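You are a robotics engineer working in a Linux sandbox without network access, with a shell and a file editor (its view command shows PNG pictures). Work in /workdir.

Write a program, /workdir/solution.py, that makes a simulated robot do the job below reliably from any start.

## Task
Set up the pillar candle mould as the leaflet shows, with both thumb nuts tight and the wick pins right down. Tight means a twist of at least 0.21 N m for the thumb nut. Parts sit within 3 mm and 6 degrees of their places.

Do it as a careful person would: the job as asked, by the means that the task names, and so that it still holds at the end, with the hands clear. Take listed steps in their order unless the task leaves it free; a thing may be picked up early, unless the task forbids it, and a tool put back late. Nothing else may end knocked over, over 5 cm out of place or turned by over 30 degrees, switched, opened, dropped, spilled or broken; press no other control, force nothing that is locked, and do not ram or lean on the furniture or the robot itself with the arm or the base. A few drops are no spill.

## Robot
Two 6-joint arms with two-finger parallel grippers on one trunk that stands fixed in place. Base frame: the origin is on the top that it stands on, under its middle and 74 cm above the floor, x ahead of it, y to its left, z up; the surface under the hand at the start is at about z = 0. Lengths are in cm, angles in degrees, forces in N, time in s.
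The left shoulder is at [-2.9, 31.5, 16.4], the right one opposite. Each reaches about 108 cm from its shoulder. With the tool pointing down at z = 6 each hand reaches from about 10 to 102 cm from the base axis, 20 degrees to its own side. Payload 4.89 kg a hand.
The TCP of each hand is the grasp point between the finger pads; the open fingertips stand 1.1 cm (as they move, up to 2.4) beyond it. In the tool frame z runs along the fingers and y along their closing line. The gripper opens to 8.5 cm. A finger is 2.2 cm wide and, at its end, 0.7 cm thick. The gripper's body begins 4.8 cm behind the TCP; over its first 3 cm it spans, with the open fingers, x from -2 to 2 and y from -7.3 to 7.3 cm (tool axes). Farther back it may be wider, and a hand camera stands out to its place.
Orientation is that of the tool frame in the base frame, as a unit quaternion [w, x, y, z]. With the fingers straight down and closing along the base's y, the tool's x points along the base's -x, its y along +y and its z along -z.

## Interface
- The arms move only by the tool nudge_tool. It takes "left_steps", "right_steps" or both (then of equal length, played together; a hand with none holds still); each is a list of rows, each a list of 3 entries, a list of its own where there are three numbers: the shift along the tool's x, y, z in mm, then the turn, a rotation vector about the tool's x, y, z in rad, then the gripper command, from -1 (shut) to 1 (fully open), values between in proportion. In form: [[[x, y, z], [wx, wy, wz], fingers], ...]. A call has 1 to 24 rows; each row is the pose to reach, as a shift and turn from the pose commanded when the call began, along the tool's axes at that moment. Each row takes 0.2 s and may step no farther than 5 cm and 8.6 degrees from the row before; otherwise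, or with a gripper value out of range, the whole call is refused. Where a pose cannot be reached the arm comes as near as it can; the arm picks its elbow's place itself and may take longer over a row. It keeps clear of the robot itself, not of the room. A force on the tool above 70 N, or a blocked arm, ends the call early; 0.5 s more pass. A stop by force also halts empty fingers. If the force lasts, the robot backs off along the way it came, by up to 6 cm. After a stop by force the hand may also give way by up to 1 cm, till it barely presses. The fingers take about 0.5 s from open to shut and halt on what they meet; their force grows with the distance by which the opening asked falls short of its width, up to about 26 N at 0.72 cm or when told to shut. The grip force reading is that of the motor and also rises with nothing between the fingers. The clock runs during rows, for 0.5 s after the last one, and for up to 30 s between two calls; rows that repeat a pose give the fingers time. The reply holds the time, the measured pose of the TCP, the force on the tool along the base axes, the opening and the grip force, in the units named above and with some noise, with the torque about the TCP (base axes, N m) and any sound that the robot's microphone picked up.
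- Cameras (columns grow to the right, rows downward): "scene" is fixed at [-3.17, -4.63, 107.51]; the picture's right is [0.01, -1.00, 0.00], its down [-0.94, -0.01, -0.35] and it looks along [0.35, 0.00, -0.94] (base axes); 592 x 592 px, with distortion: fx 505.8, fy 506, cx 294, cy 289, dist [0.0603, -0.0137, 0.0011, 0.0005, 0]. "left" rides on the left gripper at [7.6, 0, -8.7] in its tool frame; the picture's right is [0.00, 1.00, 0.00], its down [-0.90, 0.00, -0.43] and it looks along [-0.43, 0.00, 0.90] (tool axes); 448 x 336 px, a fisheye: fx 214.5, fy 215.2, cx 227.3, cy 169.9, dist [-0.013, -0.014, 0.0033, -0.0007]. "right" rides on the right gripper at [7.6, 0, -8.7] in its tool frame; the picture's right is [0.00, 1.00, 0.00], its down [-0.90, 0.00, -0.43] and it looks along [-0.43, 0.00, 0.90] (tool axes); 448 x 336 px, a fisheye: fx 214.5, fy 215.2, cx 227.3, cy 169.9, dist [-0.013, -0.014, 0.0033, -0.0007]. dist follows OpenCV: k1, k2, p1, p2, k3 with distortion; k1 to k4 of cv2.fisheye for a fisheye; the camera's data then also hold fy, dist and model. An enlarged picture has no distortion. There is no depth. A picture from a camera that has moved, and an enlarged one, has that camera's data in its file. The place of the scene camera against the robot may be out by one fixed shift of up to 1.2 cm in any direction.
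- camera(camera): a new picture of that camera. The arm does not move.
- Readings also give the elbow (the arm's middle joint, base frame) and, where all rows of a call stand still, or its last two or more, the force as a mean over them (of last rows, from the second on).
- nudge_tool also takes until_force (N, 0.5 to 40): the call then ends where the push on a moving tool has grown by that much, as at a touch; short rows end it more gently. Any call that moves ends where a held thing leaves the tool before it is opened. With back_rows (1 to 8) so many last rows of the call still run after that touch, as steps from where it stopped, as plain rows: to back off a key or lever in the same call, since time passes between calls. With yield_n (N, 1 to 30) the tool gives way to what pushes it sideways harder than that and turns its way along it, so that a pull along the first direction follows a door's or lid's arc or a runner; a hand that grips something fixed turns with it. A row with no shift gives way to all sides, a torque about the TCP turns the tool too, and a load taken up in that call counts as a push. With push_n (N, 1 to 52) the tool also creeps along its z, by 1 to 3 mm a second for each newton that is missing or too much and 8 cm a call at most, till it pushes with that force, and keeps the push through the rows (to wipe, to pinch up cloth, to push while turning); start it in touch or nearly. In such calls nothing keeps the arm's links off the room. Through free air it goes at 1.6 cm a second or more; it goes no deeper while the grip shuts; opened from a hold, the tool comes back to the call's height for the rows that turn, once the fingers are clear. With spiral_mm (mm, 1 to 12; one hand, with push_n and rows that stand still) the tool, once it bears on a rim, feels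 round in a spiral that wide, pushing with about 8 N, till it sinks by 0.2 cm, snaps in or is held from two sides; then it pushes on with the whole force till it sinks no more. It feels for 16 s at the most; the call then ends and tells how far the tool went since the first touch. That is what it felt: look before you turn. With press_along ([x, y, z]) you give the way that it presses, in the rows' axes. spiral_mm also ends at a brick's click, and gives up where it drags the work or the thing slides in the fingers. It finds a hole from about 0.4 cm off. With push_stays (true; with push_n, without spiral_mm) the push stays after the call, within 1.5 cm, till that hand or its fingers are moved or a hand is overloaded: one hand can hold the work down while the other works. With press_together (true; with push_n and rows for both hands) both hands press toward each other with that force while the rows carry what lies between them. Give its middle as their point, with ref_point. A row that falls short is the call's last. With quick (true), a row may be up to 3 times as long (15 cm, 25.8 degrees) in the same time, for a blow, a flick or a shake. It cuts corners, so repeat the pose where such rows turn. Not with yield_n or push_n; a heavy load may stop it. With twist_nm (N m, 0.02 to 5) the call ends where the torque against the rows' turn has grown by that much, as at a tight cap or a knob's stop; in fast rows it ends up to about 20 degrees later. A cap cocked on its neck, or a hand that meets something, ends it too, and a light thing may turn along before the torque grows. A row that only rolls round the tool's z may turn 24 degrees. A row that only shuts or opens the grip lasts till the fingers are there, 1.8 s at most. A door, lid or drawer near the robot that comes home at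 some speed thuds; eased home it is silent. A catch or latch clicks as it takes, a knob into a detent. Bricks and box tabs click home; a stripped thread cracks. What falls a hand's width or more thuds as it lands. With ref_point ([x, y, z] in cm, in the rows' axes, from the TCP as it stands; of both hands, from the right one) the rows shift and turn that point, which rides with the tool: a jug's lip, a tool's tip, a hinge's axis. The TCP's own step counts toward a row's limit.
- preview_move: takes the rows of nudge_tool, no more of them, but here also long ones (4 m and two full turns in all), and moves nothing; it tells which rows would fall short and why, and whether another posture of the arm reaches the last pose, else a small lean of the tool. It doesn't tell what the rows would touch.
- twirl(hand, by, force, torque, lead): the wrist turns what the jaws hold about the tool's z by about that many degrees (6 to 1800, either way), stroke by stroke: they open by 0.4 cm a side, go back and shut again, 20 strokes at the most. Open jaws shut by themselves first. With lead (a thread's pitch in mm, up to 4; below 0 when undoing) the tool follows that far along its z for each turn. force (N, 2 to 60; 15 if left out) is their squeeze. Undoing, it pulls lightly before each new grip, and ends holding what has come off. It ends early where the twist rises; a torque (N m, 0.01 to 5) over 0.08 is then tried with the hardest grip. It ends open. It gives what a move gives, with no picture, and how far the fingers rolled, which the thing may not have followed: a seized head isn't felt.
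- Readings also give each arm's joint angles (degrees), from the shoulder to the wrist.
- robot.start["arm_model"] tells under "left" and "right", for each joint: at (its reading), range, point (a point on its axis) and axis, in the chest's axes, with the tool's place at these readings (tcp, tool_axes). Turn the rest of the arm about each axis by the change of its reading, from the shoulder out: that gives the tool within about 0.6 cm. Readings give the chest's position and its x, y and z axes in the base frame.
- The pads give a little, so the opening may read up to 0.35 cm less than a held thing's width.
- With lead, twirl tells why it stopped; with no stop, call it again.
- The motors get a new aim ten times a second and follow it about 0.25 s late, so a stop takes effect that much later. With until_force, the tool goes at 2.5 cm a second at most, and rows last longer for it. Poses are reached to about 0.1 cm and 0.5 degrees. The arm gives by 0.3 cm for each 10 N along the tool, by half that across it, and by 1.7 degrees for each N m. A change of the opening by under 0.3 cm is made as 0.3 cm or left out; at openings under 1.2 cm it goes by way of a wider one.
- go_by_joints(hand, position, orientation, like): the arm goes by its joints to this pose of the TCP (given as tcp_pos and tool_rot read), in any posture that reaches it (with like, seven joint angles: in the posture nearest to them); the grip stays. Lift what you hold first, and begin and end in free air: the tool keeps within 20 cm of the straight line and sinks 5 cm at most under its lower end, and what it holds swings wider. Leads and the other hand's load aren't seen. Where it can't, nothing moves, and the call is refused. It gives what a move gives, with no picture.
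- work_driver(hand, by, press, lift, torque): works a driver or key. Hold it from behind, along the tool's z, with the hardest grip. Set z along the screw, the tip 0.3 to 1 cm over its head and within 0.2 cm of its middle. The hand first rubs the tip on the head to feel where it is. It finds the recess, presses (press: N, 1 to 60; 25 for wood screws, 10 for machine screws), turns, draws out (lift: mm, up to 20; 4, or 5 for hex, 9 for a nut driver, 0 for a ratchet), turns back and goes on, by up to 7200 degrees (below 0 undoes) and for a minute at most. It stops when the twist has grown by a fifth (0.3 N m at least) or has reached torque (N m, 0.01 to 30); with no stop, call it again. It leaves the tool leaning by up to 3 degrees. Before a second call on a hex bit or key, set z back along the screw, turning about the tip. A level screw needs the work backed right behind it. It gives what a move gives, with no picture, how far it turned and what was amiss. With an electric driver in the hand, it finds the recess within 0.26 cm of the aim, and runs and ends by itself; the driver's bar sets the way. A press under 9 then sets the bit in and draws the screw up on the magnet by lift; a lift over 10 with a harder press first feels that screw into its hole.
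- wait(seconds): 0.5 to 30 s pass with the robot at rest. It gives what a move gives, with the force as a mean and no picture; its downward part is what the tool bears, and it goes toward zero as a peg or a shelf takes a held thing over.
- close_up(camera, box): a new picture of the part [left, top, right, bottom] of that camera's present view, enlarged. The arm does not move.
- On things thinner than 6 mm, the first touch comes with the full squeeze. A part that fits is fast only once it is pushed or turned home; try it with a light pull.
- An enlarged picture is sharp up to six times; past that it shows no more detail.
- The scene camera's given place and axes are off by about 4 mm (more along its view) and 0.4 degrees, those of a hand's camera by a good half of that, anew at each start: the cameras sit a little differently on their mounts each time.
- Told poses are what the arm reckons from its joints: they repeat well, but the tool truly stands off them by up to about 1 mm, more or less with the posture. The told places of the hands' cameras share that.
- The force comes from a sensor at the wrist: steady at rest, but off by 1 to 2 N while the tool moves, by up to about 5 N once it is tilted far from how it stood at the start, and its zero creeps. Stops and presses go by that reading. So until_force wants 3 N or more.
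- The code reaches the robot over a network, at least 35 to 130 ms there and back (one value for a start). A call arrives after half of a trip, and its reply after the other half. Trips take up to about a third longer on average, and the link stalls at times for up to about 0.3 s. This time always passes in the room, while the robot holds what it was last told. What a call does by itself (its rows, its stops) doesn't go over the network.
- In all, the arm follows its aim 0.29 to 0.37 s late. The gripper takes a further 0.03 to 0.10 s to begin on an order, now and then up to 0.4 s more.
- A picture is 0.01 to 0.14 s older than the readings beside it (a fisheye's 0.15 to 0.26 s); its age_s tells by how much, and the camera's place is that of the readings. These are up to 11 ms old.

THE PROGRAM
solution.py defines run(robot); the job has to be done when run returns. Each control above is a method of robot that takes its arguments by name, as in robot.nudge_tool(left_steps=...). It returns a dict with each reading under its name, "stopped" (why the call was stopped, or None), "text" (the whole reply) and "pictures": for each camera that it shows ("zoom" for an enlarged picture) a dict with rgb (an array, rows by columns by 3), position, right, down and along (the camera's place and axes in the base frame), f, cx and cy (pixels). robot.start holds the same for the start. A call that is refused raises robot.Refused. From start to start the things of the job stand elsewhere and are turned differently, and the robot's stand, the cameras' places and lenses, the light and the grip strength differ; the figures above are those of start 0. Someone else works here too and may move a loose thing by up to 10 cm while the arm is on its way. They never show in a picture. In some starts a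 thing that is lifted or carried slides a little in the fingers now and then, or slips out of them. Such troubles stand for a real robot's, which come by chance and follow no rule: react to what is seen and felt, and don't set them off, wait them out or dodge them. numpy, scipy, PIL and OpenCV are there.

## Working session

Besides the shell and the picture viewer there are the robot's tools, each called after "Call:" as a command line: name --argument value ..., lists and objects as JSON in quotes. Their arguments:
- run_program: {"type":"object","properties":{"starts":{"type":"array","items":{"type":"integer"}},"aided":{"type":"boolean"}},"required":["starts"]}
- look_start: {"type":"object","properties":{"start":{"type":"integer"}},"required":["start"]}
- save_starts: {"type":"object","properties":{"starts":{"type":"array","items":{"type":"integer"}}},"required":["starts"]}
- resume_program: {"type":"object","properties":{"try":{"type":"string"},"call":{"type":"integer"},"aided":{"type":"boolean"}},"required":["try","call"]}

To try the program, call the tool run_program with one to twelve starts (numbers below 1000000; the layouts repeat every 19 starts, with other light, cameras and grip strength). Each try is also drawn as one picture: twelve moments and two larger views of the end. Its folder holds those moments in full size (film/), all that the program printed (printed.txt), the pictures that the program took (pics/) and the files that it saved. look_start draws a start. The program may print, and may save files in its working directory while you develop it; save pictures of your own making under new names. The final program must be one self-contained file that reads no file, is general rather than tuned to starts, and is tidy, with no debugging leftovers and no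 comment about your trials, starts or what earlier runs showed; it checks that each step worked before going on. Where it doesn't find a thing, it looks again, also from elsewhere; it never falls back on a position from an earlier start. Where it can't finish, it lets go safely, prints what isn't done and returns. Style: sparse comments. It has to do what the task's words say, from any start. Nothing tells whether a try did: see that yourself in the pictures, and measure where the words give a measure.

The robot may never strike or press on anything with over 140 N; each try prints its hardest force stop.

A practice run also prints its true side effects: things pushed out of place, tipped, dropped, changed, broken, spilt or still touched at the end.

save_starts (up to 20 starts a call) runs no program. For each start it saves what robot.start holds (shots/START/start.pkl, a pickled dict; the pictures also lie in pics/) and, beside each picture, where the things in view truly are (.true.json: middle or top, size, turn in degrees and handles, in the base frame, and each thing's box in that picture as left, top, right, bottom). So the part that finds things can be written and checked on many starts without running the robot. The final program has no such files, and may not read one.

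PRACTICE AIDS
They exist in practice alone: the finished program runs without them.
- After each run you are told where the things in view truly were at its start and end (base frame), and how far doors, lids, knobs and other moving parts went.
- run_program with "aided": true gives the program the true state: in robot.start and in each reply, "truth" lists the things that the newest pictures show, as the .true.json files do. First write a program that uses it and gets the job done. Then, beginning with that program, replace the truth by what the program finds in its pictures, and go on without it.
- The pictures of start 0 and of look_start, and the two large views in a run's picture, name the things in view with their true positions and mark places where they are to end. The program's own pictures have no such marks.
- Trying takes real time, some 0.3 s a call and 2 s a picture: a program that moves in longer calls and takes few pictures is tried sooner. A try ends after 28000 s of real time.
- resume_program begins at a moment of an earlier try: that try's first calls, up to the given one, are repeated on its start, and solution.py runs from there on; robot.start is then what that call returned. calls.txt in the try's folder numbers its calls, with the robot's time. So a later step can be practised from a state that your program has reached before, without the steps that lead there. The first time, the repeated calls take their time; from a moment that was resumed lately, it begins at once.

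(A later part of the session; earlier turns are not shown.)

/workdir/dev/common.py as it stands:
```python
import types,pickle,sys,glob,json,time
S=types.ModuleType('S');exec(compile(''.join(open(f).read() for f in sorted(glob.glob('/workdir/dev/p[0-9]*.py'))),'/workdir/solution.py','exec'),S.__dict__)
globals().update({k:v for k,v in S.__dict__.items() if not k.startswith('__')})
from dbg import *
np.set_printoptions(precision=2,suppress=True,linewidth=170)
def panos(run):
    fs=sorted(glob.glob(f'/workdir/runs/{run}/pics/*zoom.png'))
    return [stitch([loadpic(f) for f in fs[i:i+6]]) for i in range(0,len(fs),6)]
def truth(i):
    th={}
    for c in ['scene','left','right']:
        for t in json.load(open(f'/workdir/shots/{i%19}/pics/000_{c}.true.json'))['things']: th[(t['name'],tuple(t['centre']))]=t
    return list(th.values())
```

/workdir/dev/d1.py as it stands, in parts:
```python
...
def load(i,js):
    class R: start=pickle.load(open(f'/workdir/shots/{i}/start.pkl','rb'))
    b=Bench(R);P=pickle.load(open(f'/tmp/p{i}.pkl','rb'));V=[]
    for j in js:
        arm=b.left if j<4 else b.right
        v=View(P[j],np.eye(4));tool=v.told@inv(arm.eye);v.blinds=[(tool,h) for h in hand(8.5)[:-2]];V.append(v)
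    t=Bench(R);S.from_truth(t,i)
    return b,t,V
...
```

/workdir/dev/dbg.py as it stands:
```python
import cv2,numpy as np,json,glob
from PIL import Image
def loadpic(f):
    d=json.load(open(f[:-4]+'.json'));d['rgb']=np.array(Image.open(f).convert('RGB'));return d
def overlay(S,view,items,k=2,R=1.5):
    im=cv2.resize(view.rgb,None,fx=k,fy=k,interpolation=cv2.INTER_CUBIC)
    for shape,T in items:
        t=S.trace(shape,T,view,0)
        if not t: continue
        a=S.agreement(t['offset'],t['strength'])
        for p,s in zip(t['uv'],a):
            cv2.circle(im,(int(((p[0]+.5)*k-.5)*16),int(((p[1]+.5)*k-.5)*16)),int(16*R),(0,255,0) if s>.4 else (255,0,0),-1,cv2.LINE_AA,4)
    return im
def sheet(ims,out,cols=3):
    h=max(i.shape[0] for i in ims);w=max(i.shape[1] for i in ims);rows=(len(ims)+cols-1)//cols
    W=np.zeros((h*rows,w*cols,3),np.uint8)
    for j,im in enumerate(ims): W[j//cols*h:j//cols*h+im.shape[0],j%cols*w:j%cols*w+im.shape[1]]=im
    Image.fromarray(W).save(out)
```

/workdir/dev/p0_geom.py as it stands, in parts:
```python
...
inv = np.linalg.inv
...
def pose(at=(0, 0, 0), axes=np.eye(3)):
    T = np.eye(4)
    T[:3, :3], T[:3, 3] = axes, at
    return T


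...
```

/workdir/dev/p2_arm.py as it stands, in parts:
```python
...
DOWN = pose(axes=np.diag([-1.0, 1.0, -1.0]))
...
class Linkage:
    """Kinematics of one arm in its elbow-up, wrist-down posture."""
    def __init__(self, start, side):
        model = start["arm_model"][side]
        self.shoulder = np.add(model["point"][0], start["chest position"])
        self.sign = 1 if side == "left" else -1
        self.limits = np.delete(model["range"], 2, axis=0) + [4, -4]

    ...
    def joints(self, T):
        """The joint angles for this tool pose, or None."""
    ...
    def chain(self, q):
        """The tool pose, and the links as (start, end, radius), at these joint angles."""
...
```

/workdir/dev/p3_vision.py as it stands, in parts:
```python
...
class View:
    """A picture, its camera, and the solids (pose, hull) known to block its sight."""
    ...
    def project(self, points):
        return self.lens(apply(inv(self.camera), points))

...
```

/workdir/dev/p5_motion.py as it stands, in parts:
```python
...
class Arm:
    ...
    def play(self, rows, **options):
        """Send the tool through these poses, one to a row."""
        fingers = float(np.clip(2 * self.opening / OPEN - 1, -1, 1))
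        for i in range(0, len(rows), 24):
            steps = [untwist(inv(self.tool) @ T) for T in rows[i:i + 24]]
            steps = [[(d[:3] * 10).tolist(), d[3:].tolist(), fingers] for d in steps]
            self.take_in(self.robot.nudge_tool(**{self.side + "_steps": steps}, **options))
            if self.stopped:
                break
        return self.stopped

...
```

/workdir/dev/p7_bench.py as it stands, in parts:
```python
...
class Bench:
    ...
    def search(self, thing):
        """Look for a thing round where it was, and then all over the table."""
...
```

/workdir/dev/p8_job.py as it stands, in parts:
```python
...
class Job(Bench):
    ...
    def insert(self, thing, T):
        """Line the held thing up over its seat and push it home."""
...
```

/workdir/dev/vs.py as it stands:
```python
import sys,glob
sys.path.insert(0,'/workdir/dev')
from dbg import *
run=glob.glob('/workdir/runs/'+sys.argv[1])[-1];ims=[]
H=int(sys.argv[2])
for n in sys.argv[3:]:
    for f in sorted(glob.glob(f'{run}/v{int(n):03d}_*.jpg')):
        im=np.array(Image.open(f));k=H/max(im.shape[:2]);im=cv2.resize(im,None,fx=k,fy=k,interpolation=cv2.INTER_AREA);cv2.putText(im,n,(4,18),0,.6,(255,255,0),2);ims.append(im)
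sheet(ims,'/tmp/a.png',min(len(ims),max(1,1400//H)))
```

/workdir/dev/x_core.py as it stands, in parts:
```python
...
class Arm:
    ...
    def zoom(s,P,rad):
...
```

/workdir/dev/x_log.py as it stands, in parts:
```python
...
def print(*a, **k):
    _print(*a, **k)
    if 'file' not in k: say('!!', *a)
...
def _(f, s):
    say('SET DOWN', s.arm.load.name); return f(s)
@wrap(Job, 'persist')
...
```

View /workdir/runs/014_start19/film.png

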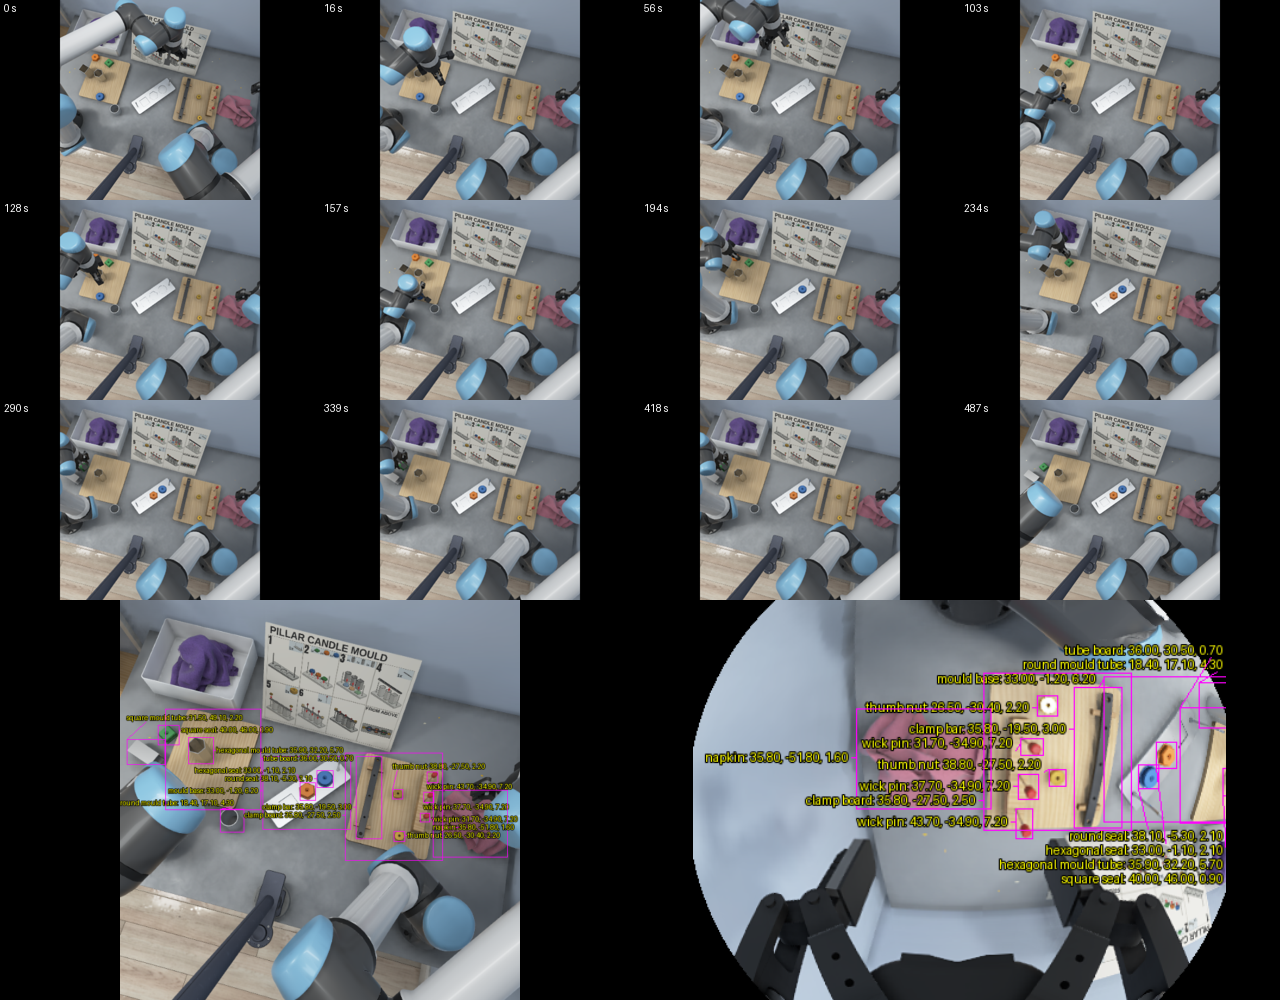

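```bash
cd /workdir; cat > dev/lg.py <<'EOF'
import sys,re,glob
# lg.py RUN [from] [to] [-a]
a=[x for x in sys.argv[1:] if x!='-a'];full='-a' in sys.argv
lo,hi=(int(a[1]) if len(a)>1 else 0),(int(a[2]) if len(a)>2 else 10**9)
for d in sorted(glob.glob('/workdir/runs/'+a[0])):
    print('#####',d.split('/')[-1]);last=None
    for l in open(d+'/log.txt'):
        m=re.match(r'\[(\d+) ',l)
        if m and not lo<=int(m[1])<=hi:continue
        l=l.rstrip().replace('the force on the tool changed by as much as was asked; the c','touch').replace('nudge_tool ','').replace('the commanded pose is now the measured one','').replace('stopped in row','row')
        l=re.sub(r' +',' ',l).replace('[ ','[').replace(' ]',']')
        q=re.search(r'q=([\d.]+)',l);e=re.search(r'err \[([^\]]*)\]',l)
        big=e and max(abs(float(x)) for x in e[1].split())>.25
        if full or '!!' in l or 'SET DOWN' in l or 'MISSING' in l or 'twirl' in l or 'END' in l or not m or big or ('TAKE' in l and 'lean 0' not in l) or ('watch' in l and float(q[1])<.5) or ('regard' in l and float(q[1])<.31) or 'blocked' in l:
            k=re.sub(r'^\[.*?\]','',l)
            if k!=last:print(l[:200] if 'twirl' not in l else l[:330])
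            last=k
EOF
python3 dev/lg.py 014_start22 | head -40; python3 dev/lg.py 014_start34 | head -40; sed -n 68,74p runs/014_start19/calls.txt | cut -c1-250
```

```text
##### 014_start22
[48 56s] identify basket MISSING
[48 56s] identify round seal (14.92,24.85,1.60) y-3 t165.0 q=0.51 err [0.01 0.47 -1.35] tt34
[48 56s] identify hexagonal seal (29.41,31.39,1.95) y39 t160.7 q=0.63 err [0. 0.48 -1.18] tt0
[48 56s] identify square seal (40.79,23.30,2.06) y-4 t164.0 q=0.74 err [-0.04 0.24 -1.09] tt0
[48 56s] identify hexagonal tube (31.74,40.59,0.98) y41 t7.4 q=0.46 err [0.03 0.13 -0.5] tt0
[48 56s] TAKE left round tube (21.99,39.12,1.41) y-19 t0.0 lean 20
[68 106s] SET DOWN round tube
[95 143s] !! placing the round seal: the hands can't get at the round seal
[121 163s] identify round seal MISSING
[162 224s] identify round seal (15.49,24.62,0.99) y-92 t34.0 q=0.61 err [-0.1 0.12 -0.38] tt34
[163 230s] TAKE left round seal (15.49,24.62,0.99) y-48 t34.0 lean 30
[219 282s] !! placing the hexagonal seal: the hands can't get at the hexagonal seal
[221 284s] identify hexagonal seal MISSING
[286 345s] #28 regard hexagonal seal (24.84,-0.93,3.63) y-46 t0.8 q=0.22 gap 3.48 dg [-0.08 -0.01 -0.04 0.2 0.6 -0.02] err [-0.06 0.06 0.01] tt1
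[295 349s] #30 regard hexagonal seal (24.91,-1.11,1.93) y-46 t0.0 q=0.24 gap 3.48 dg [0.02 0.02 -0. 0.02 0.03 0.1] err [-0.09 -0.01 0.01] tt0
[309 364s] !! placing the square seal: the hands can't get at the square seal
[664 769s] twirl {'hand': 'right', 'by': 1620.0, 'lead': 1.0} -> | 0.01, 0.02, -0.01] right_finger_gap: 4.08 right_finger_force: 0.1 right_joint angles: [58.6, -9.7, 0.0, 130.0, 119.8, 90.6, 154.1] right_elbow: [1.69, -47.8, 58.31] chest position: [-0.01, -0.02, 16.41] chest axes: [[1.0, 0.0, 0.0], [0.0, 1.0, 0.0], [0.0, 0.0, 1.
[679 852s] twirl {'hand': 'right', 'by': 1440, 'lead': 1.0} -> | 02, 0.07, -0.01] right_finger_gap: 4.08 right_finger_force: 0.1 right_joint angles: [41.1, 10.2, 0.0, 110.2, 120.7, 90.9, 146.8] right_elbow: [11.21, -36.48, 58.19] chest position: [-0.01, -0.02, 16.41] chest axes: [[1.0, 0.0, 0.0], [0.0, 1.0, 0.0], [0.0, 0.0, 1.0]
[694 934s] twirl {'hand': 'right', 'by': 1440, 'lead': 1.0} -> | 0.03, -0.02, 0.0] right_finger_gap: 4.12 right_finger_force: 0.1 right_joint angles: [40.6, 11.0, 0.0, 109.8, 119.9, 90.0, 146.1] right_elbow: [11.71, -36.21, 58.1] chest position: [-0.01, -0.02, 16.41] chest axes: [[1.0, 0.0, 0.0], [0.0, 1.0, 0.0], [0.0, 0.0, 1.0]
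[709 996s] twirl {'hand': 'right', 'by': 1440, 'lead': 1.0} -> it turns too hard, or the strokes slip, at about 0.54 N m | ht_joint angles: [40.6, 10.6, 0.0, 110.5, 121.2, 90.1, -140.9] right_elbow: [11.51, -36.38, 58.21] chest position: [-0.01, -0.02, 16.41] chest axes: [[1.0, 0.0, 0.0], [0.0, 1.0, 0.0], [0.0, 0.0, 1.0]] finger
[724 1042s] twirl {'hand': 'right', 'by': 1440, 'lead': 1.0} -> it turns too hard, or the strokes slip, at about 0.59 N m | right_joint angles: [40.6, 10.8, 0.0, 110.2, 120.8, 90.0, -17.7] right_elbow: [11.6, -36.31, 58.09] chest position: [-0.01, -0.02, 16.41] chest axes: [[1.0, 0.0, 0.0], [0.0, 1.0, 0.0], [0.0, 0.0, 1.0]] fing
[739 1086s] twirl {'hand': 'right', 'by': 1440, 'lead': 1.0} -> it turns too hard, or the strokes slip, at about 0.56 N m | right_joint angles: [40.6, 10.7, 0.0, 110.1, 120.6, 89.9, -33.9] right_elbow: [11.59, -36.28, 58.2] chest position: [-0.01, -0.02, 16.41] chest axes: [[1.0, 0.0, 0.0], [0.0, 1.0, 0.0], [0.0, 0.0, 1.0]] fing
[754 1129s] twirl {'hand': 'right', 'by': 1440, 'lead': 1.0} -> it turns too hard, or the strokes slip, at about 0.54 N m | right_joint angles: [40.7, 10.8, 0.0, 110.4, 121.1, 90.1, -34.6] right_elbow: [11.59, -36.3, 58.18] chest position: [-0.01, -0.02, 16.41] chest axes: [[1.0, 0.0, 0.0], [0.0, 1.0, 0.0], [0.0, 0.0, 1.0]] fing
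[769 1173s] twirl {'hand': 'right', 'by': 1440, 'lead': 1.0} -> it turns too hard, or the strokes slip, at about 0.57 N m | right_joint angles: [40.7, 10.8, 0.0, 110.1, 120.7, 90.1, -13.6] right_elbow: [11.61, -36.3, 58.09] chest position: [-0.01, -0.02, 16.41] chest axes: [[1.0, 0.0, 0.0], [0.0, 1.0, 0.0], [0.0, 0.0, 1.0]] fing
[784 1216s] twirl {'hand': 'right', 'by': 1440, 'lead': 1.0} -> it turns too hard, or the strokes slip, at about 0.65 N m | right_joint angles: [40.7, 10.6, 0.0, 110.4, 121.1, 90.3, -62.5] right_elbow: [11.39, -36.4, 58.19] chest position: [-0.01, -0.02, 16.41] chest axes: [[1.0, 0.0, 0.0], [0.0, 1.0, 0.0], [0.0, 0.0, 1.0]] fing
[799 1260s] twirl {'hand': 'right', 'by': 1440, 'lead': 1.0} -> it turns too hard, or the strokes slip, at about 0.64 N m | ight_joint angles: [40.7, 10.8, 0.0, 110.1, 120.6, 90.2, -10.9] right_elbow: [11.62, -36.29, 58.09] chest position: [-0.01, -0.02, 16.41] chest axes: [[1.0, 0.0, 0.0], [0.0, 1.0, 0.0], [0.0, 0.0, 1.0]] fing
[802 1263s] !! Not done: tightening the thumb nut.
[803 1267s] END real 2263 cpu 131
##### 014_start34
[25 17s] identify mould base (36.91,-4.54,-0.15) y-65 t0.0 q=0.46 err [-0.09 -0.54 -0.15] tt0
[51 59s] identify square seal (45.73,35.84,1.41) y77 t0.0 q=0.60 err [-0.07 -0.26 -0.01] tt0
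[51 59s] identify round tube (11.83,28.00,2.40) y110 t90.0 q=0.55 err [0.22 -0.72 -0.1] tt90
[119 155s] #13 regard hexagonal seal (36.79,-4.13,3.44) y-64 t0.3 q=0.25 gap 3.6 dg [-0.01 -0.08 -0.04 -0.3 -0.01 -0.01] err [-0.1 -0.13 -0.08] tt0
[128 158s] #15 regard hexagonal seal (36.93,-4.16,1.83) y-64 t0.4 q=0.29 gap 3.6 dg [0.02 -0. -0.02 -0.12 0.06 -0.06] err [-0.06 -0.16 -0.09] tt0
[161 189s] SET DOWN square tube
[220 245s] TAKE left round tube (11.83,28.00,2.40) y-70 t90.0 lean 70
[241 268s] SET DOWN round tube
[254 283s] TAKE left round tube (47.30,12.24,2.37) y-89 t89.8 lean 45
[275 304s] SET DOWN round tube
[296 326s] #44 watch round tube (47.99,8.11,-0.27) y-20 t0.2 q=0.64 mv [0.33 0.16] err [0. -0.09 -0.32] tt0
[306 331s] #45 watch round tube (48.00,8.07,-0.21) y-20 t0.2 q=0.61 mv [0.21 0.17] err [0.02 -0.13 -0.26] tt0
[621 740s] twirl {'hand': 'right', 'by': 1620.0, 'lead': 1.0} -> | [0.02, -0.13, 0.01] right_finger_gap: 4.08 right_finger_force: 0.1 right_joint angles: [48.2, 12.8, 0.0, 107.4, 120.2, 90.8, 152.3] right_elbow: [11.8, -34.48, 57.79] chest position: [-0.01, -0.0, 16.4] chest axes: [[1.0, 0.0, 0.0], [0.0, 1.0, 0.0], [0.0, 0.0, 1.
[636 824s] twirl {'hand': 'right', 'by': 1440, 'lead': 1.0} -> | : [0.12, -0.13, 0.01] right_finger_gap: 4.08 right_finger_force: 0.0 right_joint angles: [20.0, 0.2, 0.0, 121.6, 121.0, 89.8, 153.8] right_elbow: [5.91, -41.31, 58.9] chest position: [-0.01, -0.0, 16.4] chest axes: [[1.0, 0.0, 0.0], [0.0, 1.0, 0.0], [0.0, 0.0, 1.0]
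[651 908s] twirl {'hand': 'right', 'by': 1440, 'lead': 1.0} -> | e: [0.07, -0.13, 0.01] right_finger_gap: 4.12 right_finger_force: 0.1 right_joint angles: [19.7, 0.0, 0.0, 122.5, 122.3, 89.2, 152.7] right_elbow: [5.8, -41.29, 58.9] chest position: [-0.01, -0.0, 16.4] chest axes: [[1.0, 0.0, 0.0], [0.0, 1.0, 0.0], [0.0, 0.0, 1.0]
[666 961s] twirl {'hand': 'right', 'by': 1440, 'lead': 1.0} -> it turns too hard, or the strokes slip, at about 0.40 N m | : 0.0 right_joint angles: [20.2, 0.1, 0.0, 122.3, 122.2, 90.0, 8.8] right_elbow: [5.78, -41.3, 58.9] chest position: [-0.01, -0.0, 16.4] chest axes: [[1.0, 0.0, 0.0], [0.0, 1.0, 0.0], [0.0, 0.0, 1.0]] finger
[681 1006s] twirl {'hand': 'right', 'by': 1440, 'lead': 1.0} -> it turns too hard, or the strokes slip, at about 0.42 N m | 0.0 right_joint angles: [20.2, 0.0, 0.0, 122.4, 122.5, 90.2, 16.9] right_elbow: [5.81, -41.31, 58.89] chest position: [-0.01, -0.0, 16.4] chest axes: [[1.0, 0.0, 0.0], [0.0, 1.0, 0.0], [0.0, 0.0, 1.0]] fing
[696 1052s] twirl {'hand': 'right', 'by': 1440, 'lead': 1.0} -> it turns too hard, or the strokes slip, at about 0.40 N m | 0 right_joint angles: [20.1, -0.1, 0.0, 122.5, 122.0, 89.9, -35.2] right_elbow: [5.71, -41.42, 58.91] chest position: [-0.01, -0.0, 16.4] chest axes: [[1.0, 0.0, 0.0], [0.0, 1.0, 0.0], [0.0, 0.0, 1.0]] fing
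[711 1098s] twirl {'hand': 'right', 'by': 1440, 'lead': 1.0} -> it turns too hard, or the strokes slip, at about 0.43 N m | 0.0 right_joint angles: [20.0, 0.1, 0.0, 122.5, 122.0, 89.8, -6.3] right_elbow: [5.9, -41.31, 58.91] chest position: [-0.01, -0.0, 16.4] chest axes: [[1.0, 0.0, 0.0], [0.0, 1.0, 0.0], [0.0, 0.0, 1.0]] finge
[726 1143s] twirl {'hand': 'right', 'by': 1440, 'lead': 1.0} -> it turns too hard, or the strokes slip, at about 0.44 N m | .0 right_joint angles: [20.0, -0.1, 0.0, 122.9, 122.8, 89.9, -0.9] right_elbow: [5.71, -41.42, 58.89] chest position: [-0.01, -0.0, 16.4] chest axes: [[1.0, 0.0, 0.0], [0.0, 1.0, 0.0], [0.0, 0.0, 1.0]] fing
[741 1188s] twirl {'hand': 'right', 'by': 1440, 'lead': 1.0} -> it turns too hard, or the strokes slip, at about 0.41 N m | 0.0 right_joint angles: [20.1, -0.2, 0.0, 122.8, 122.1, 90.2, -4.0] right_elbow: [5.59, -41.4, 58.89] chest position: [-0.01, -0.0, 16.4] chest axes: [[1.0, 0.0, 0.0], [0.0, 1.0, 0.0], [0.0, 0.0, 1.0]] fing
[756 1232s] twirl {'hand': 'right', 'by': 1440, 'lead': 1.0} -> it turns too hard, or the strokes slip, at about 0.42 N m | 0.1 right_joint angles: [19.9, -0.5, 0.0, 122.9, 122.1, 89.9, -2.8] right_elbow: [5.4, -41.49, 58.9] chest position: [-0.01, -0.0, 16.4] chest axes: [[1.0, 0.0, 0.0], [0.0, 1.0, 0.0], [0.0, 0.0, 1.0]] finge
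[759 1235s] !! Not done: tightening the thumb nut.
[760 1239s] END real 2073 cpu 108
68 101.9 s nudge_tool
69 102.9 s wait
70 103.0 s close_up
71 104.0 s nudge_tool
72 106.0 s nudge_tool
73 107.1 s wait
74 109.3 s nudge_tool
```

```bash
cd /workdir; python3 dev/vs.py 014_start19 700 1; python3 dev/lg.py 014_start24 | head -24
```

```text
##### 014_start24
[47 57s] identify round seal (16.15,26.44,0.89) y-90 t29.3 q=0.60 err [-0.28 0.43 -0.34] tt29
[47 57s] identify square tube (40.02,46.74,1.69) y154 t90.0 q=0.55 err [0.07 0.76 -0.51] tt90
[47 57s] TAKE left round tube (18.69,40.53,1.49) y-16 t0.0 lean 45
[67 106s] SET DOWN round tube
[70 109s] !! placing the round seal: the round tube is not in the hand
[98 134s] TAKE left round tube (18.94,40.27,1.45) y-7 t0.0 lean 45
[118 156s] SET DOWN round tube
[130 172s] TAKE left round seal (16.15,26.44,0.89) y-54 t29.3 lean 30
[198 234s] #24 regard hexagonal seal (28.40,0.26,3.54) y-25 t0.6 q=0.24 gap 3.53 dg [-0.02 0.1 -0.06 0.31 0.09 0.21] err [0. 0.05 0.12] tt0
[207 237s] #26 regard hexagonal seal (28.35,0.22,2.03) y-25 t0.1 q=0.28 gap 3.53 dg [-0.03 -0.04 0. 0.05 0.13 -0.] err [-0.05 0.12 0.11] tt0
[365 367s] TAKE left square tube (43.73,54.38,1.69) y112 t90.0 lean 45
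[368 373s] #53 watch square tube (43.90,54.13,2.23) y-112 t90.0 q=0.44 mv [0.62 0.26] err [0.22 0.52 0.04] tt90
[386 387s] SET DOWN square tube
[391 395s] {} -> row 3 (left hand): the arm was blocked (hand on something outside); the command | [36.36, 50.46, 11.83] [-2.5, -1.2, -3.1] 4.41
[391 395s] !! placing the square tube: the left arm row 3 (left hand): the arm was blocked (hand on something outside); 
[393 397s] SET DOWN square tube
[397 400s] {} -> row 3 (left hand): the arm was blocked (hand on something outside); the command | [36.42, 50.48, 13.1] [-2.3, -1.3, -3.0] 4.41
[397 400s] !! placing the square tube: the left arm row 3 (left hand): the arm was blocked (hand on something outside); 
[399 402s] SET DOWN square tube
[403 404s] {} -> row 3 (left hand): the arm was blocked (hand on something outside); the command | [36.51, 50.5, 14.4] [-2.4, -1.5, -3.0] 4.41
[403 404s] !! placing the square tube: the left arm row 3 (left hand): the arm was blocked (hand on something outside); 
[405 406s] SET DOWN square tube
[409 409s] {} -> row 3 (left hand): the arm was blocked; the commanded pose is now the measured | [36.59, 50.61, 15.6] [-2.5, -1.3, -2.8] 4.41
```

View /tmp/a.png

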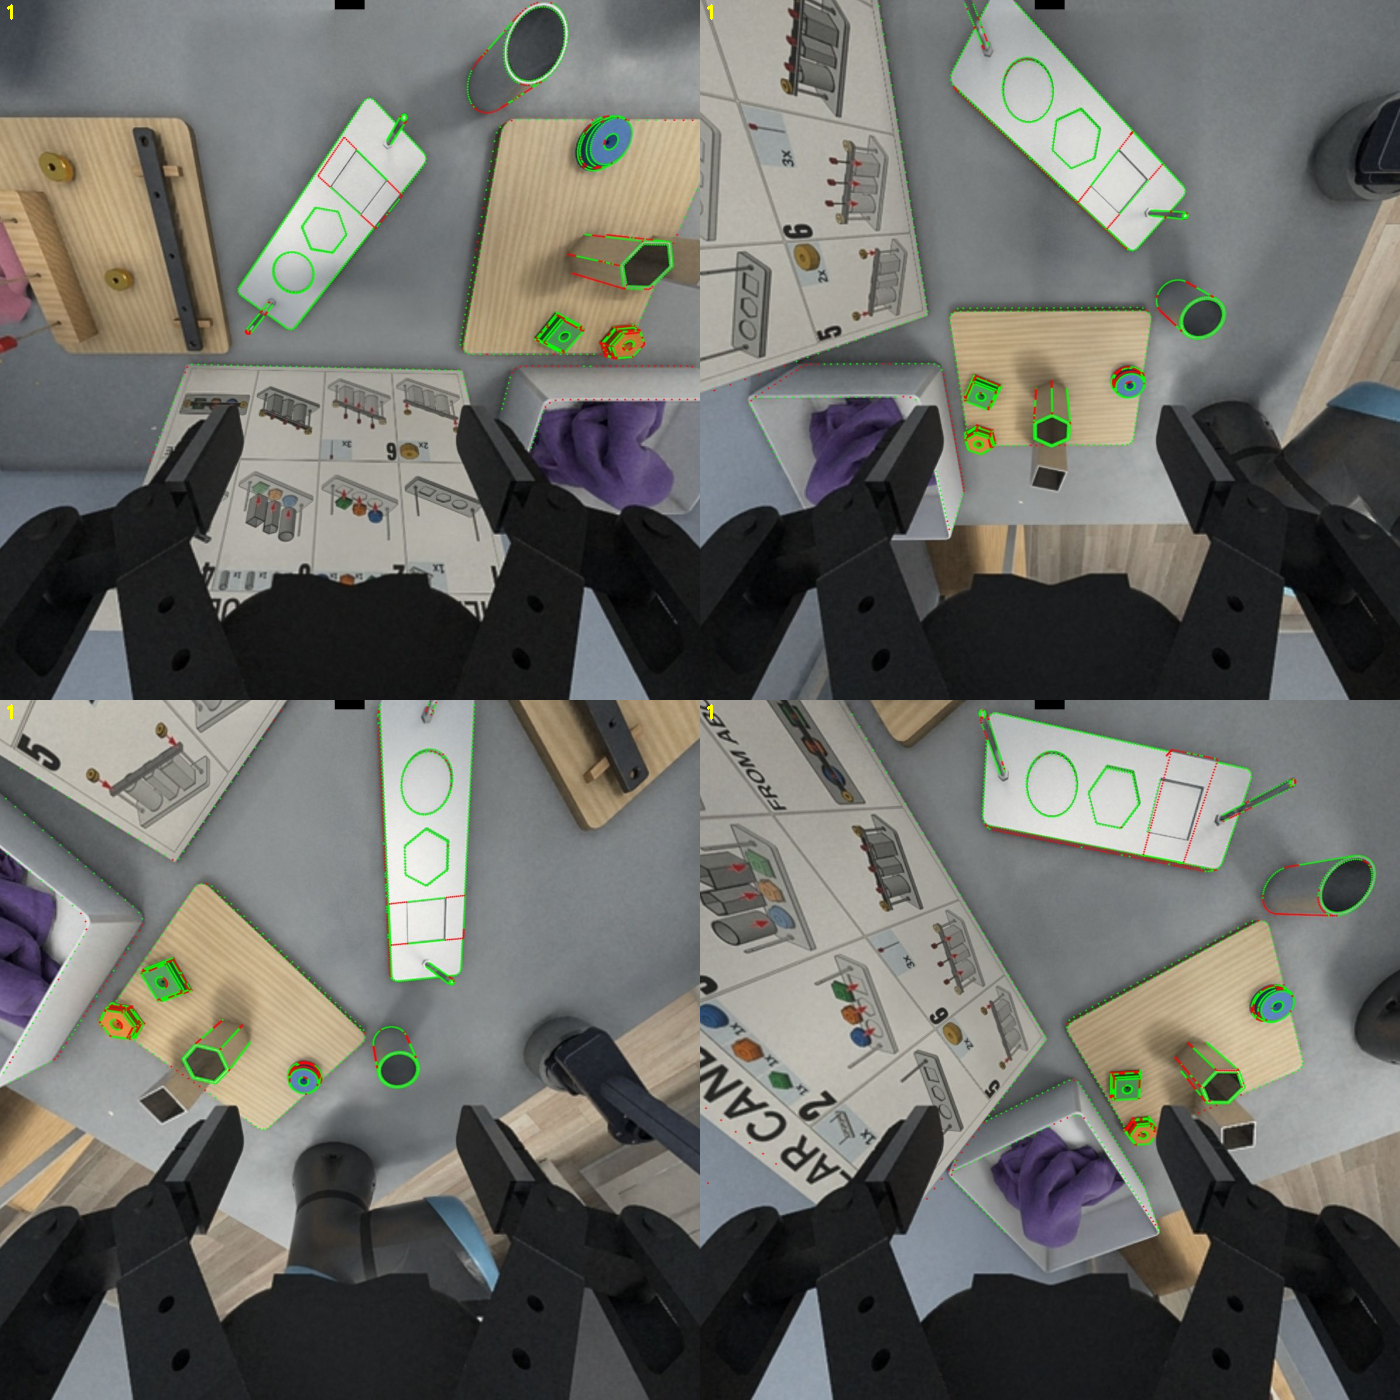

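```bash
cd /workdir; python3 dev/lg.py 014_start24 360 400 -a | cut -c1-170; python3 dev/lg.py 014_start24 45 75 -a | tail -9 | cut -c1-170; ls runs/014_start24/film; python3 - <<'EOF'
import sys;sys.path.insert(0,'dev')
from dbg import *
import glob
fs=sorted(glob.glob('/workdir/runs/014_start24/film/*'))
ims=[np.array(Image.open(f).convert('RGB')) for f in fs[-4:-2]]+[np.array(Image.open(f'/workdir/runs/014_start24/v{n:03d}_0.jpg')) for n in (55,56)]
sheet([cv2.resize(i,(560,560)) for i in ims],'/tmp/a.png',2)
EOF
```

```text
##### 014_start24
[360 360s] {'until_force': 6.0} -> row 9 (left hand): touch | [28.3, 0.12, 9.32] [0.1, -0.2, 1.0] 4.6
[361 362s] {'push_n': 15} -> | [28.33, 0.11, 9.3] [-1.5, 2.9, 13.7] 4.6
[365 367s] #52 watch hexagonal tube (28.35,0.22,1.75) y-25 t0.3 q=0.72 mv [0.03 0.19] err [-0.04 0.1 -0.] tt0
[365 367s] == placing the square tube real 556 cpu 65
[365 367s] TAKE left square tube (43.73,54.38,1.69) y112 t90.0 lean 45
[368 373s] #53 watch square tube (43.90,54.13,2.23) y-112 t90.0 q=0.44 mv [0.62 0.26] err [0.22 0.52 0.04] tt90
[378 378s] #54 watch square tube (43.69,53.62,2.27) y94 t90.0 q=0.69 mv [0.56 0.03] err [0.01 0. 0.07] tt90
[383 384s] #55 watch square tube (43.67,53.57,2.29) y-114 t89.9 q=0.75 mv [0.1 0.15] err [-0.01 -0.05 0.1] tt90
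[386 387s] SET DOWN square tube
[389 388s] #56 regard square tube (43.67,53.57,3.72) y-107 t89.2 q=0.74 gap 4.41 dg [0.1 0.04 0.04 0.37 -0.78 -0.09] err [-0. -0.05 0.08] tt90
[391 395s] {} -> row 3 (left hand): the arm was blocked (hand on something outside); the command | [36.36, 50.46, 11.83] [-2.5, -1.2, -3.1] 4.41
[391 395s] !! placing the square tube: the left arm row 3 (left hand): the arm was blocked (hand on something outside); 
[393 397s] SET DOWN square tube
[396 398s] #57 regard square tube (36.17,50.35,5.70) y-96 t6.9 q=0.77 gap 4.41 dg [-0.05 0.03 0.15 -0.14 0.82 -0.21] err [0.05 0.05 0.12] tt173
[397 400s] {} -> row 3 (left hand): the arm was blocked (hand on something outside); the command | [36.42, 50.48, 13.1] [-2.3, -1.3, -3.0] 4.41
[397 400s] !! placing the square tube: the left arm row 3 (left hand): the arm was blocked (hand on something outside); 
[399 402s] SET DOWN square tube
 File "solution.py", line 1628, in run
 try: _run(Spy(robot))
 ~~~~^^^^^^^^^^^^
 File "solution.py", line 1532, in run
 job.persist("drawing back", job.finish)
 ~~~~~~~~~~~^^^^^^^^^^^^^^^^^^^^^^^^^^^^
 File "solution.py", line 1585, in <lambda>
 f = getattr(cls, name); setattr(cls, name, lambda s, *a, **k: g(f, s, *a, **k))
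 ~^^^^^^^^^^^^^^^
 File "solution.py", line 1625, in _
 say('==', what, f"real {time.time() - LOG['t0']:.0f} cpu {time.process_time():.0f}"); return f(s, what, *a)
 ~^^^^^^^^^^^^^
 File "solution.py", line 1497, in persist
 raise Stuck(what)
<run_path>.Stuck: drawing back

 f = getattr(cls, name); setattr(cls, name, lambda s, *a, **k: g(f, s, *a, **k))
 ~^^^^^^^^^^^^^^^
 File "solution.py", line 1625, in _
 say('==', what, f"real {time.time() - LOG['t0']:.0f} cpu {time.process_time():.0f}"); return f(s, what, *a)
 ~^^^^^^^^^^^^^
 File "solution.py", line 1497, in persist
 raise Stuck(what)
<run_path>.Stuck: drawing back

00_0s.png
01_34s.png
02_91s.png
03_109s.png
04_130s.png
05_162s.png
06_202s.png
07_239s.png
08_287s.png
09_339s.png
10_419s.png
11_466s.png
```

View /tmp/a.png

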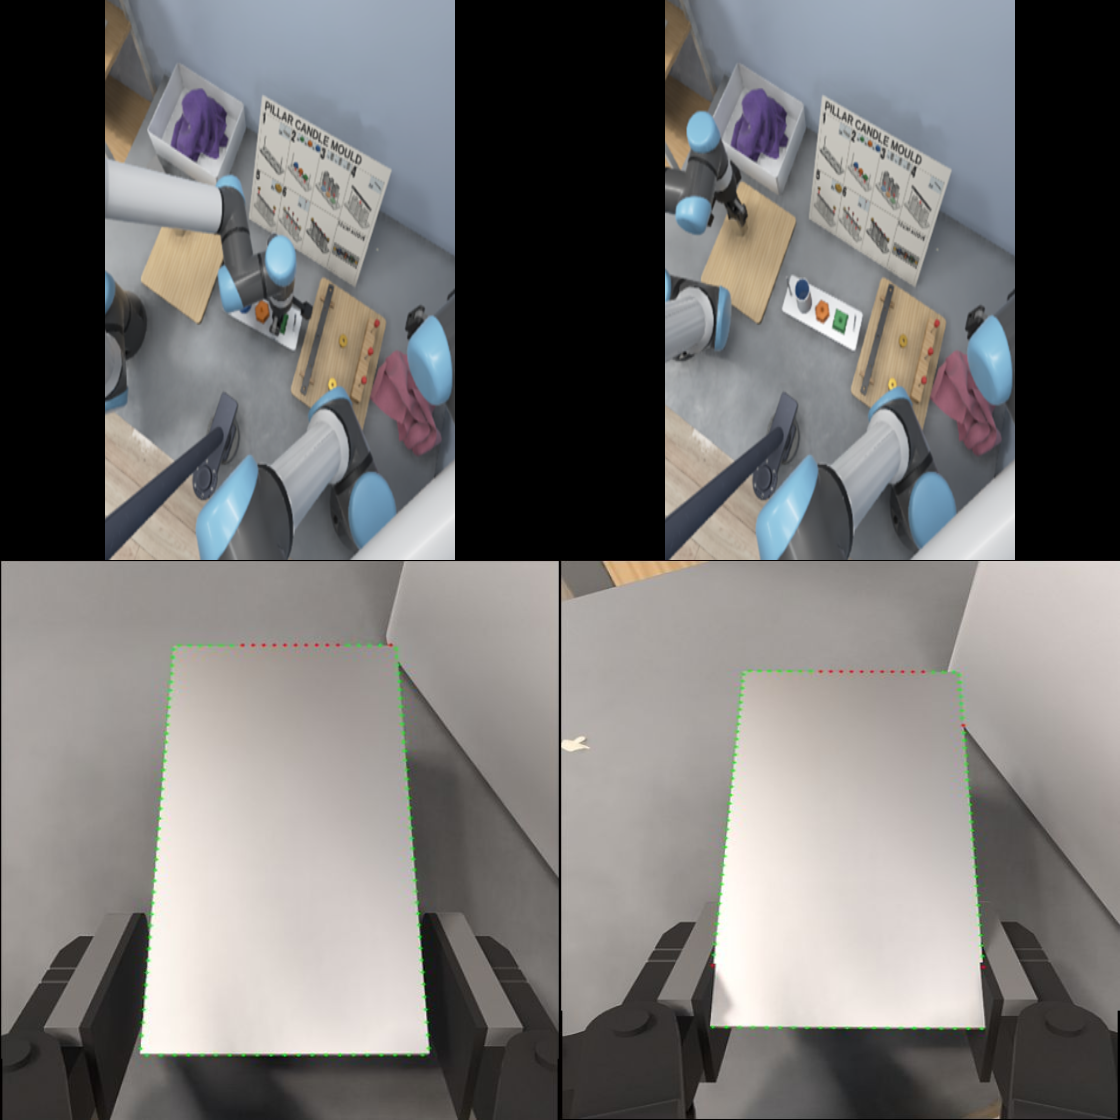

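```bash
cd /workdir; python3 - <<'EOF'
import sys;sys.path.insert(0,'dev')
from dbg import *
import glob
fs=sorted(glob.glob('/workdir/runs/014_start24/film/*'))
a=np.array(Image.open(fs[-2]).convert('RGB'));print(a.shape)
ims=[cv2.resize(a[:,a.shape[1]//2-a.shape[0]//2:][:a.shape[0]*2//3,:a.shape[0]*2//3],(700,700))]+[cv2.resize(np.array(Image.open(f'/workdir/runs/014_start24/v001_{n}.jpg')),(700,700)) for n in (1,)]
sheet(ims,'/tmp/a.png',2)
EOF
grep -n "^39[0-1] " runs/014_start24/calls.txt | cut -c1-300; ls runs/014_start24 | grep -v jpg | tr '\n' ' '
```

```text
(400, 640, 3)
390:390 394.3 s nudge_tool
391:391 395.2 s nudge_tool
calls.txt film film.png log.txt pics printed.txt solution.py state0.pkl state1.pkl state175.pkl state220.pkl state266.pkl state313.pkl state365.pkl state439.pkl 
```

View /tmp/a.png

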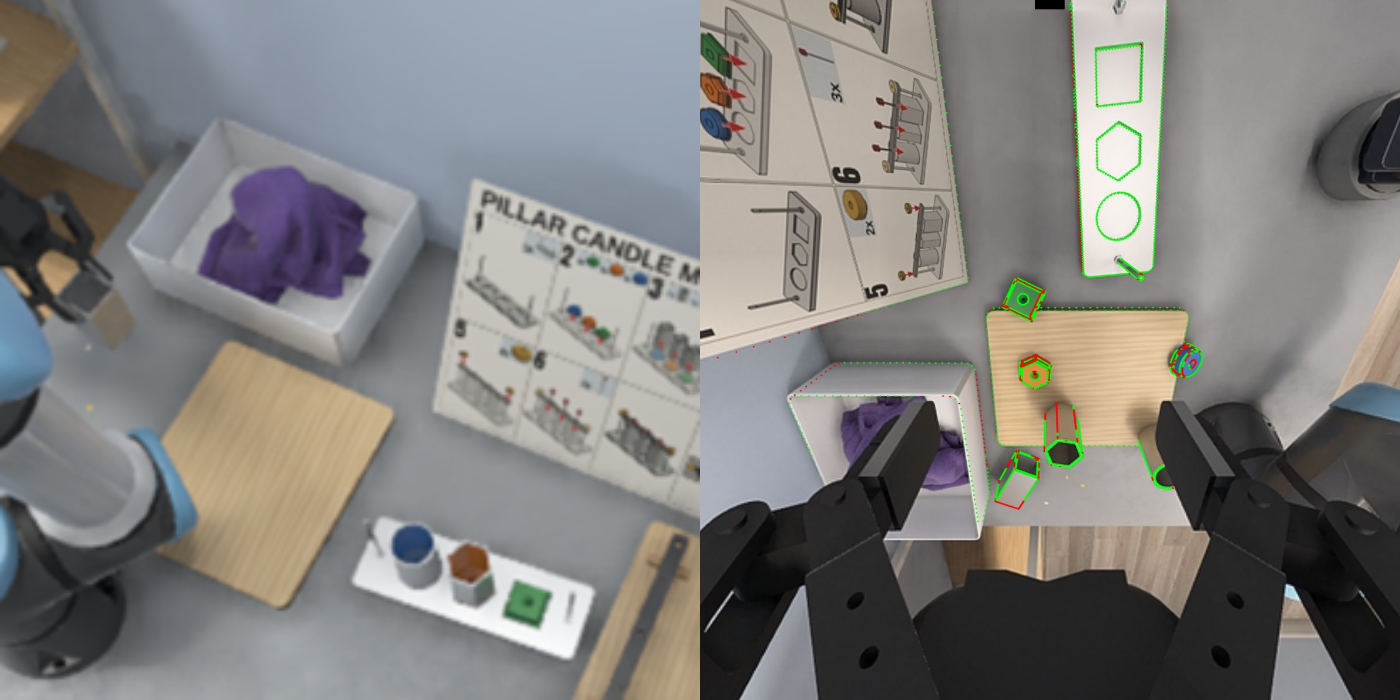

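```bash
cd /workdir/dev; cat > t6.py <<'EOF'
from common import *
import glob
st=pickle.load(open('/workdir/shots/5/start.pkl','rb'));L=Linkage(st,'left')
f=sorted(glob.glob('/workdir/runs/014_start24/pics/39[4-6]*zoom.json'))[0];j=json.load(open(f))
class R:start=st
a=Arm(R,'left');cam=pose(j['position'],np.c_[j['right'],j['down'],j['along']]);T=cam@inv(a.eye);q=L.joints(T);print(T[:3].round(2),q)
for l in L.chain(q)[1]:print(l[0].round(1),l[1].round(1),l[2])
print('cam',cam[:3,3])
ims=[]
for i in (5,0,7,12):
    ims.append(np.array(Image.open(f'/workdir/shots/{i}/pics/000_scene.png').convert('RGB')))
sheet(ims,'/tmp/a.png',2)
EOF
python3 t6.py
```

```text
[[-0.91  0.42 -0.   28.37]
 [ 0.42  0.91  0.01  0.13]
 [ 0.    0.01 -1.   13.67]] [ 45.6    3.4  118.85 121.97  90.2   20.74]
[ 6. 42.  0.] [ 6.  42.  16.4] 7.0
[ 6.  42.  16.4] [-4.  32.2 16.4] 8.6
[-3.9 32.3 16.4] [-2.1 30.5 58.8] 6.0
[-3.7 29.  58.8] [ 7.8 40.2 58.8] 6.5
[ 7.8 40.2 58.8] [31.  16.5 37.9] 5.0
[32.4 17.9 37.9] [20.3  6.  37.9] 4.8
[20.   8.6 37.9] [28.4 -0.  37.9] 4.8
[28.4 -0.  39.9] [28.4  0.  30.9] 4.5
cam [21.46  3.32 22.51]
```

View /tmp/a.png

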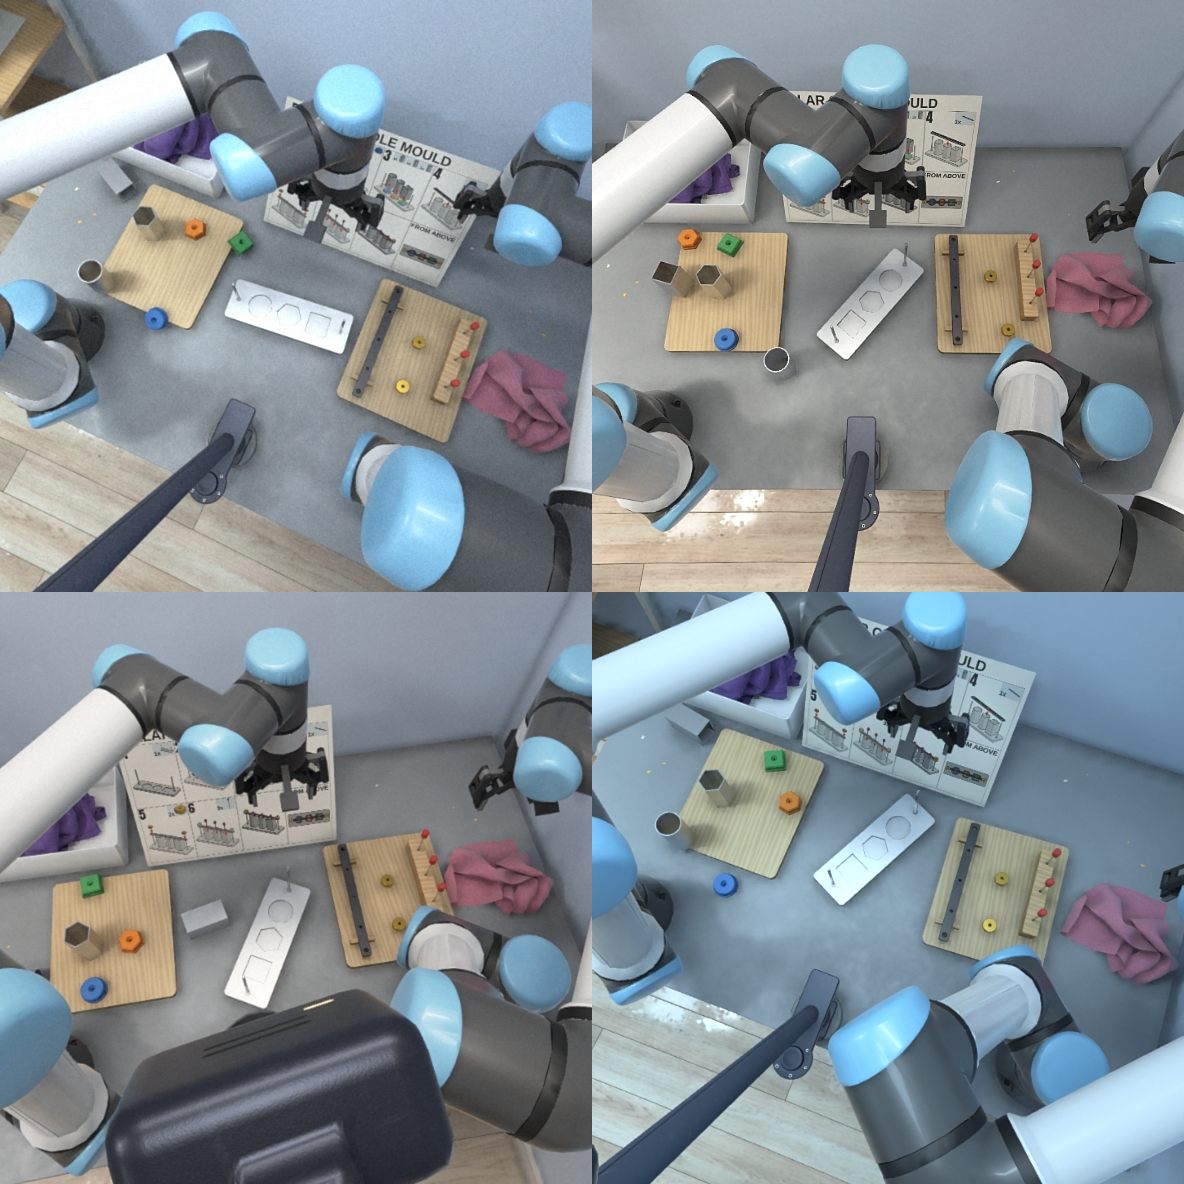

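```bash
cd /workdir/dev; cat > t6.py <<'EOF'
from common import *
import glob
st=pickle.load(open('/workdir/shots/5/start.pkl','rb'));L=Linkage(st,'left')
fs=sorted(glob.glob('/workdir/runs/014_start24/pics/*zoom.json'),key=lambda f:int(f.split('/')[-1].split('_')[0]))
class R:start=st
a=Arm(R,'left')
for f in (fs[-14],fs[-1]):
  j=json.load(open(f));cam=pose(j['position'],np.c_[j['right'],j['down'],j['along']]);T=cam@inv(a.eye);q=L.joints(T);print(T[:3].round(2),q)
  for l in L.chain(q)[1][4:]:print(l[0].round(1),l[1].round(1),l[2])
def back(i,uv,z):
    p=pickle.load(open(f'/workdir/shots/{i}/start.pkl','rb'))['pictures']['scene'];d=np.c_[p['right'],p['down'],p['along']]@[(uv[0]-p['cx'])/p['f'],(uv[1]-p['cy'])/p['f'],1];o=np.array(p['position']);return (o+d*(z-o[2])/d[2]).round(1)
print('right wall',back(0,(1122-592,148),0),back(0,(1183-592,420),0),back(7,(472,737-592),0),back(12,(1166-592,1040-592),0),'left edge',back(5,(50,160),0),back(5,(2,265),0))
P=[np.array(Image.open(f'/workdir/runs/014_start{s}/v001_{n}.jpg')) for s,n in ((34,1),(22,3))]
sheet([cv2.resize(p[500:1000,200:800],None,fx=1.1,fy=1.1) for p in P],'/tmp/a.png',2)
EOF
python3 t6.py
```

```text
[[ 0.08  1.   -0.05 36.77]
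 [ 0.8  -0.09 -0.6  50.76]
 [-0.6   0.01 -0.8  21.  ]] [ -55.88  -11.41  119.62   74.95   72.81 -156.39]
[ 1.3 35.  58.1] [22.2 65.9 45.8] 5.0
[20.5 67.  45.8] [34.6 57.5 45.8] 4.8
[32.3 57.  46.9] [38.  65.3 40.3] 4.8
[38.1 66.5 41.9] [37.6 61.1 34.7] 4.5
[[ 0.07  1.   -0.05 36.61]
 [ 0.78 -0.09 -0.61 50.45]
 [-0.62  0.01 -0.79 28.74]] [ -56.15  -13.88  110.07   61.96   72.43 -156.78]
[ 0.3 33.5 57.7] [22.  65.9 53.4] 5.0
[20.4 67.  53.4] [34.5 57.5 53.4] 4.8
[32.2 57.1 54.6] [37.8 65.3 47.8] 4.8
[37.9 66.5 49.4] [37.4 61.  42.3] 4.5
right wall [ 75.3 -63.9   0. ] [  8.3 -66.    0. ] [ 70.9 -58.6   0. ] [ 19.8 -64.8   0. ] left edge [41.3 67.4  0. ] [13.8 63.2  0. ]
```

```bash
cd /workdir/dev; cat > t6.py <<'EOF'
from common import *
st=pickle.load(open('/workdir/shots/5/start.pkl','rb'));print(st['arm_model']['left']['range'])
P=pickle.load(open('/tmp/p5.pkl','rb'));ims=[]
for j in (1,3):
    v=View(P[j],np.eye(4));im=v.rgb.copy()
    for x in range(10,80,10):
      for y in (60,66,72):
        uv=v.project(np.array([[x,y,0.]]))[0];cv2.circle(im,tuple(int(k) for k in uv),3,(255,0,0),-1)
        if y==66:cv2.putText(im,str(x),tuple(int(k) for k in uv),0,.6,(255,255,0),2)
    ims.append(cv2.resize(im,(700,700)))
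sheet(ims,'/tmp/a.png',2)
EOF
python3 t6.py
```

```text
[[-170.0, 170.0], [-95.0, 112.0], [0.0, 0.0], [2.0, 164.0], [-66.0, 273.0], [-170.0, 170.0], [-175.0, 175.0]]
```

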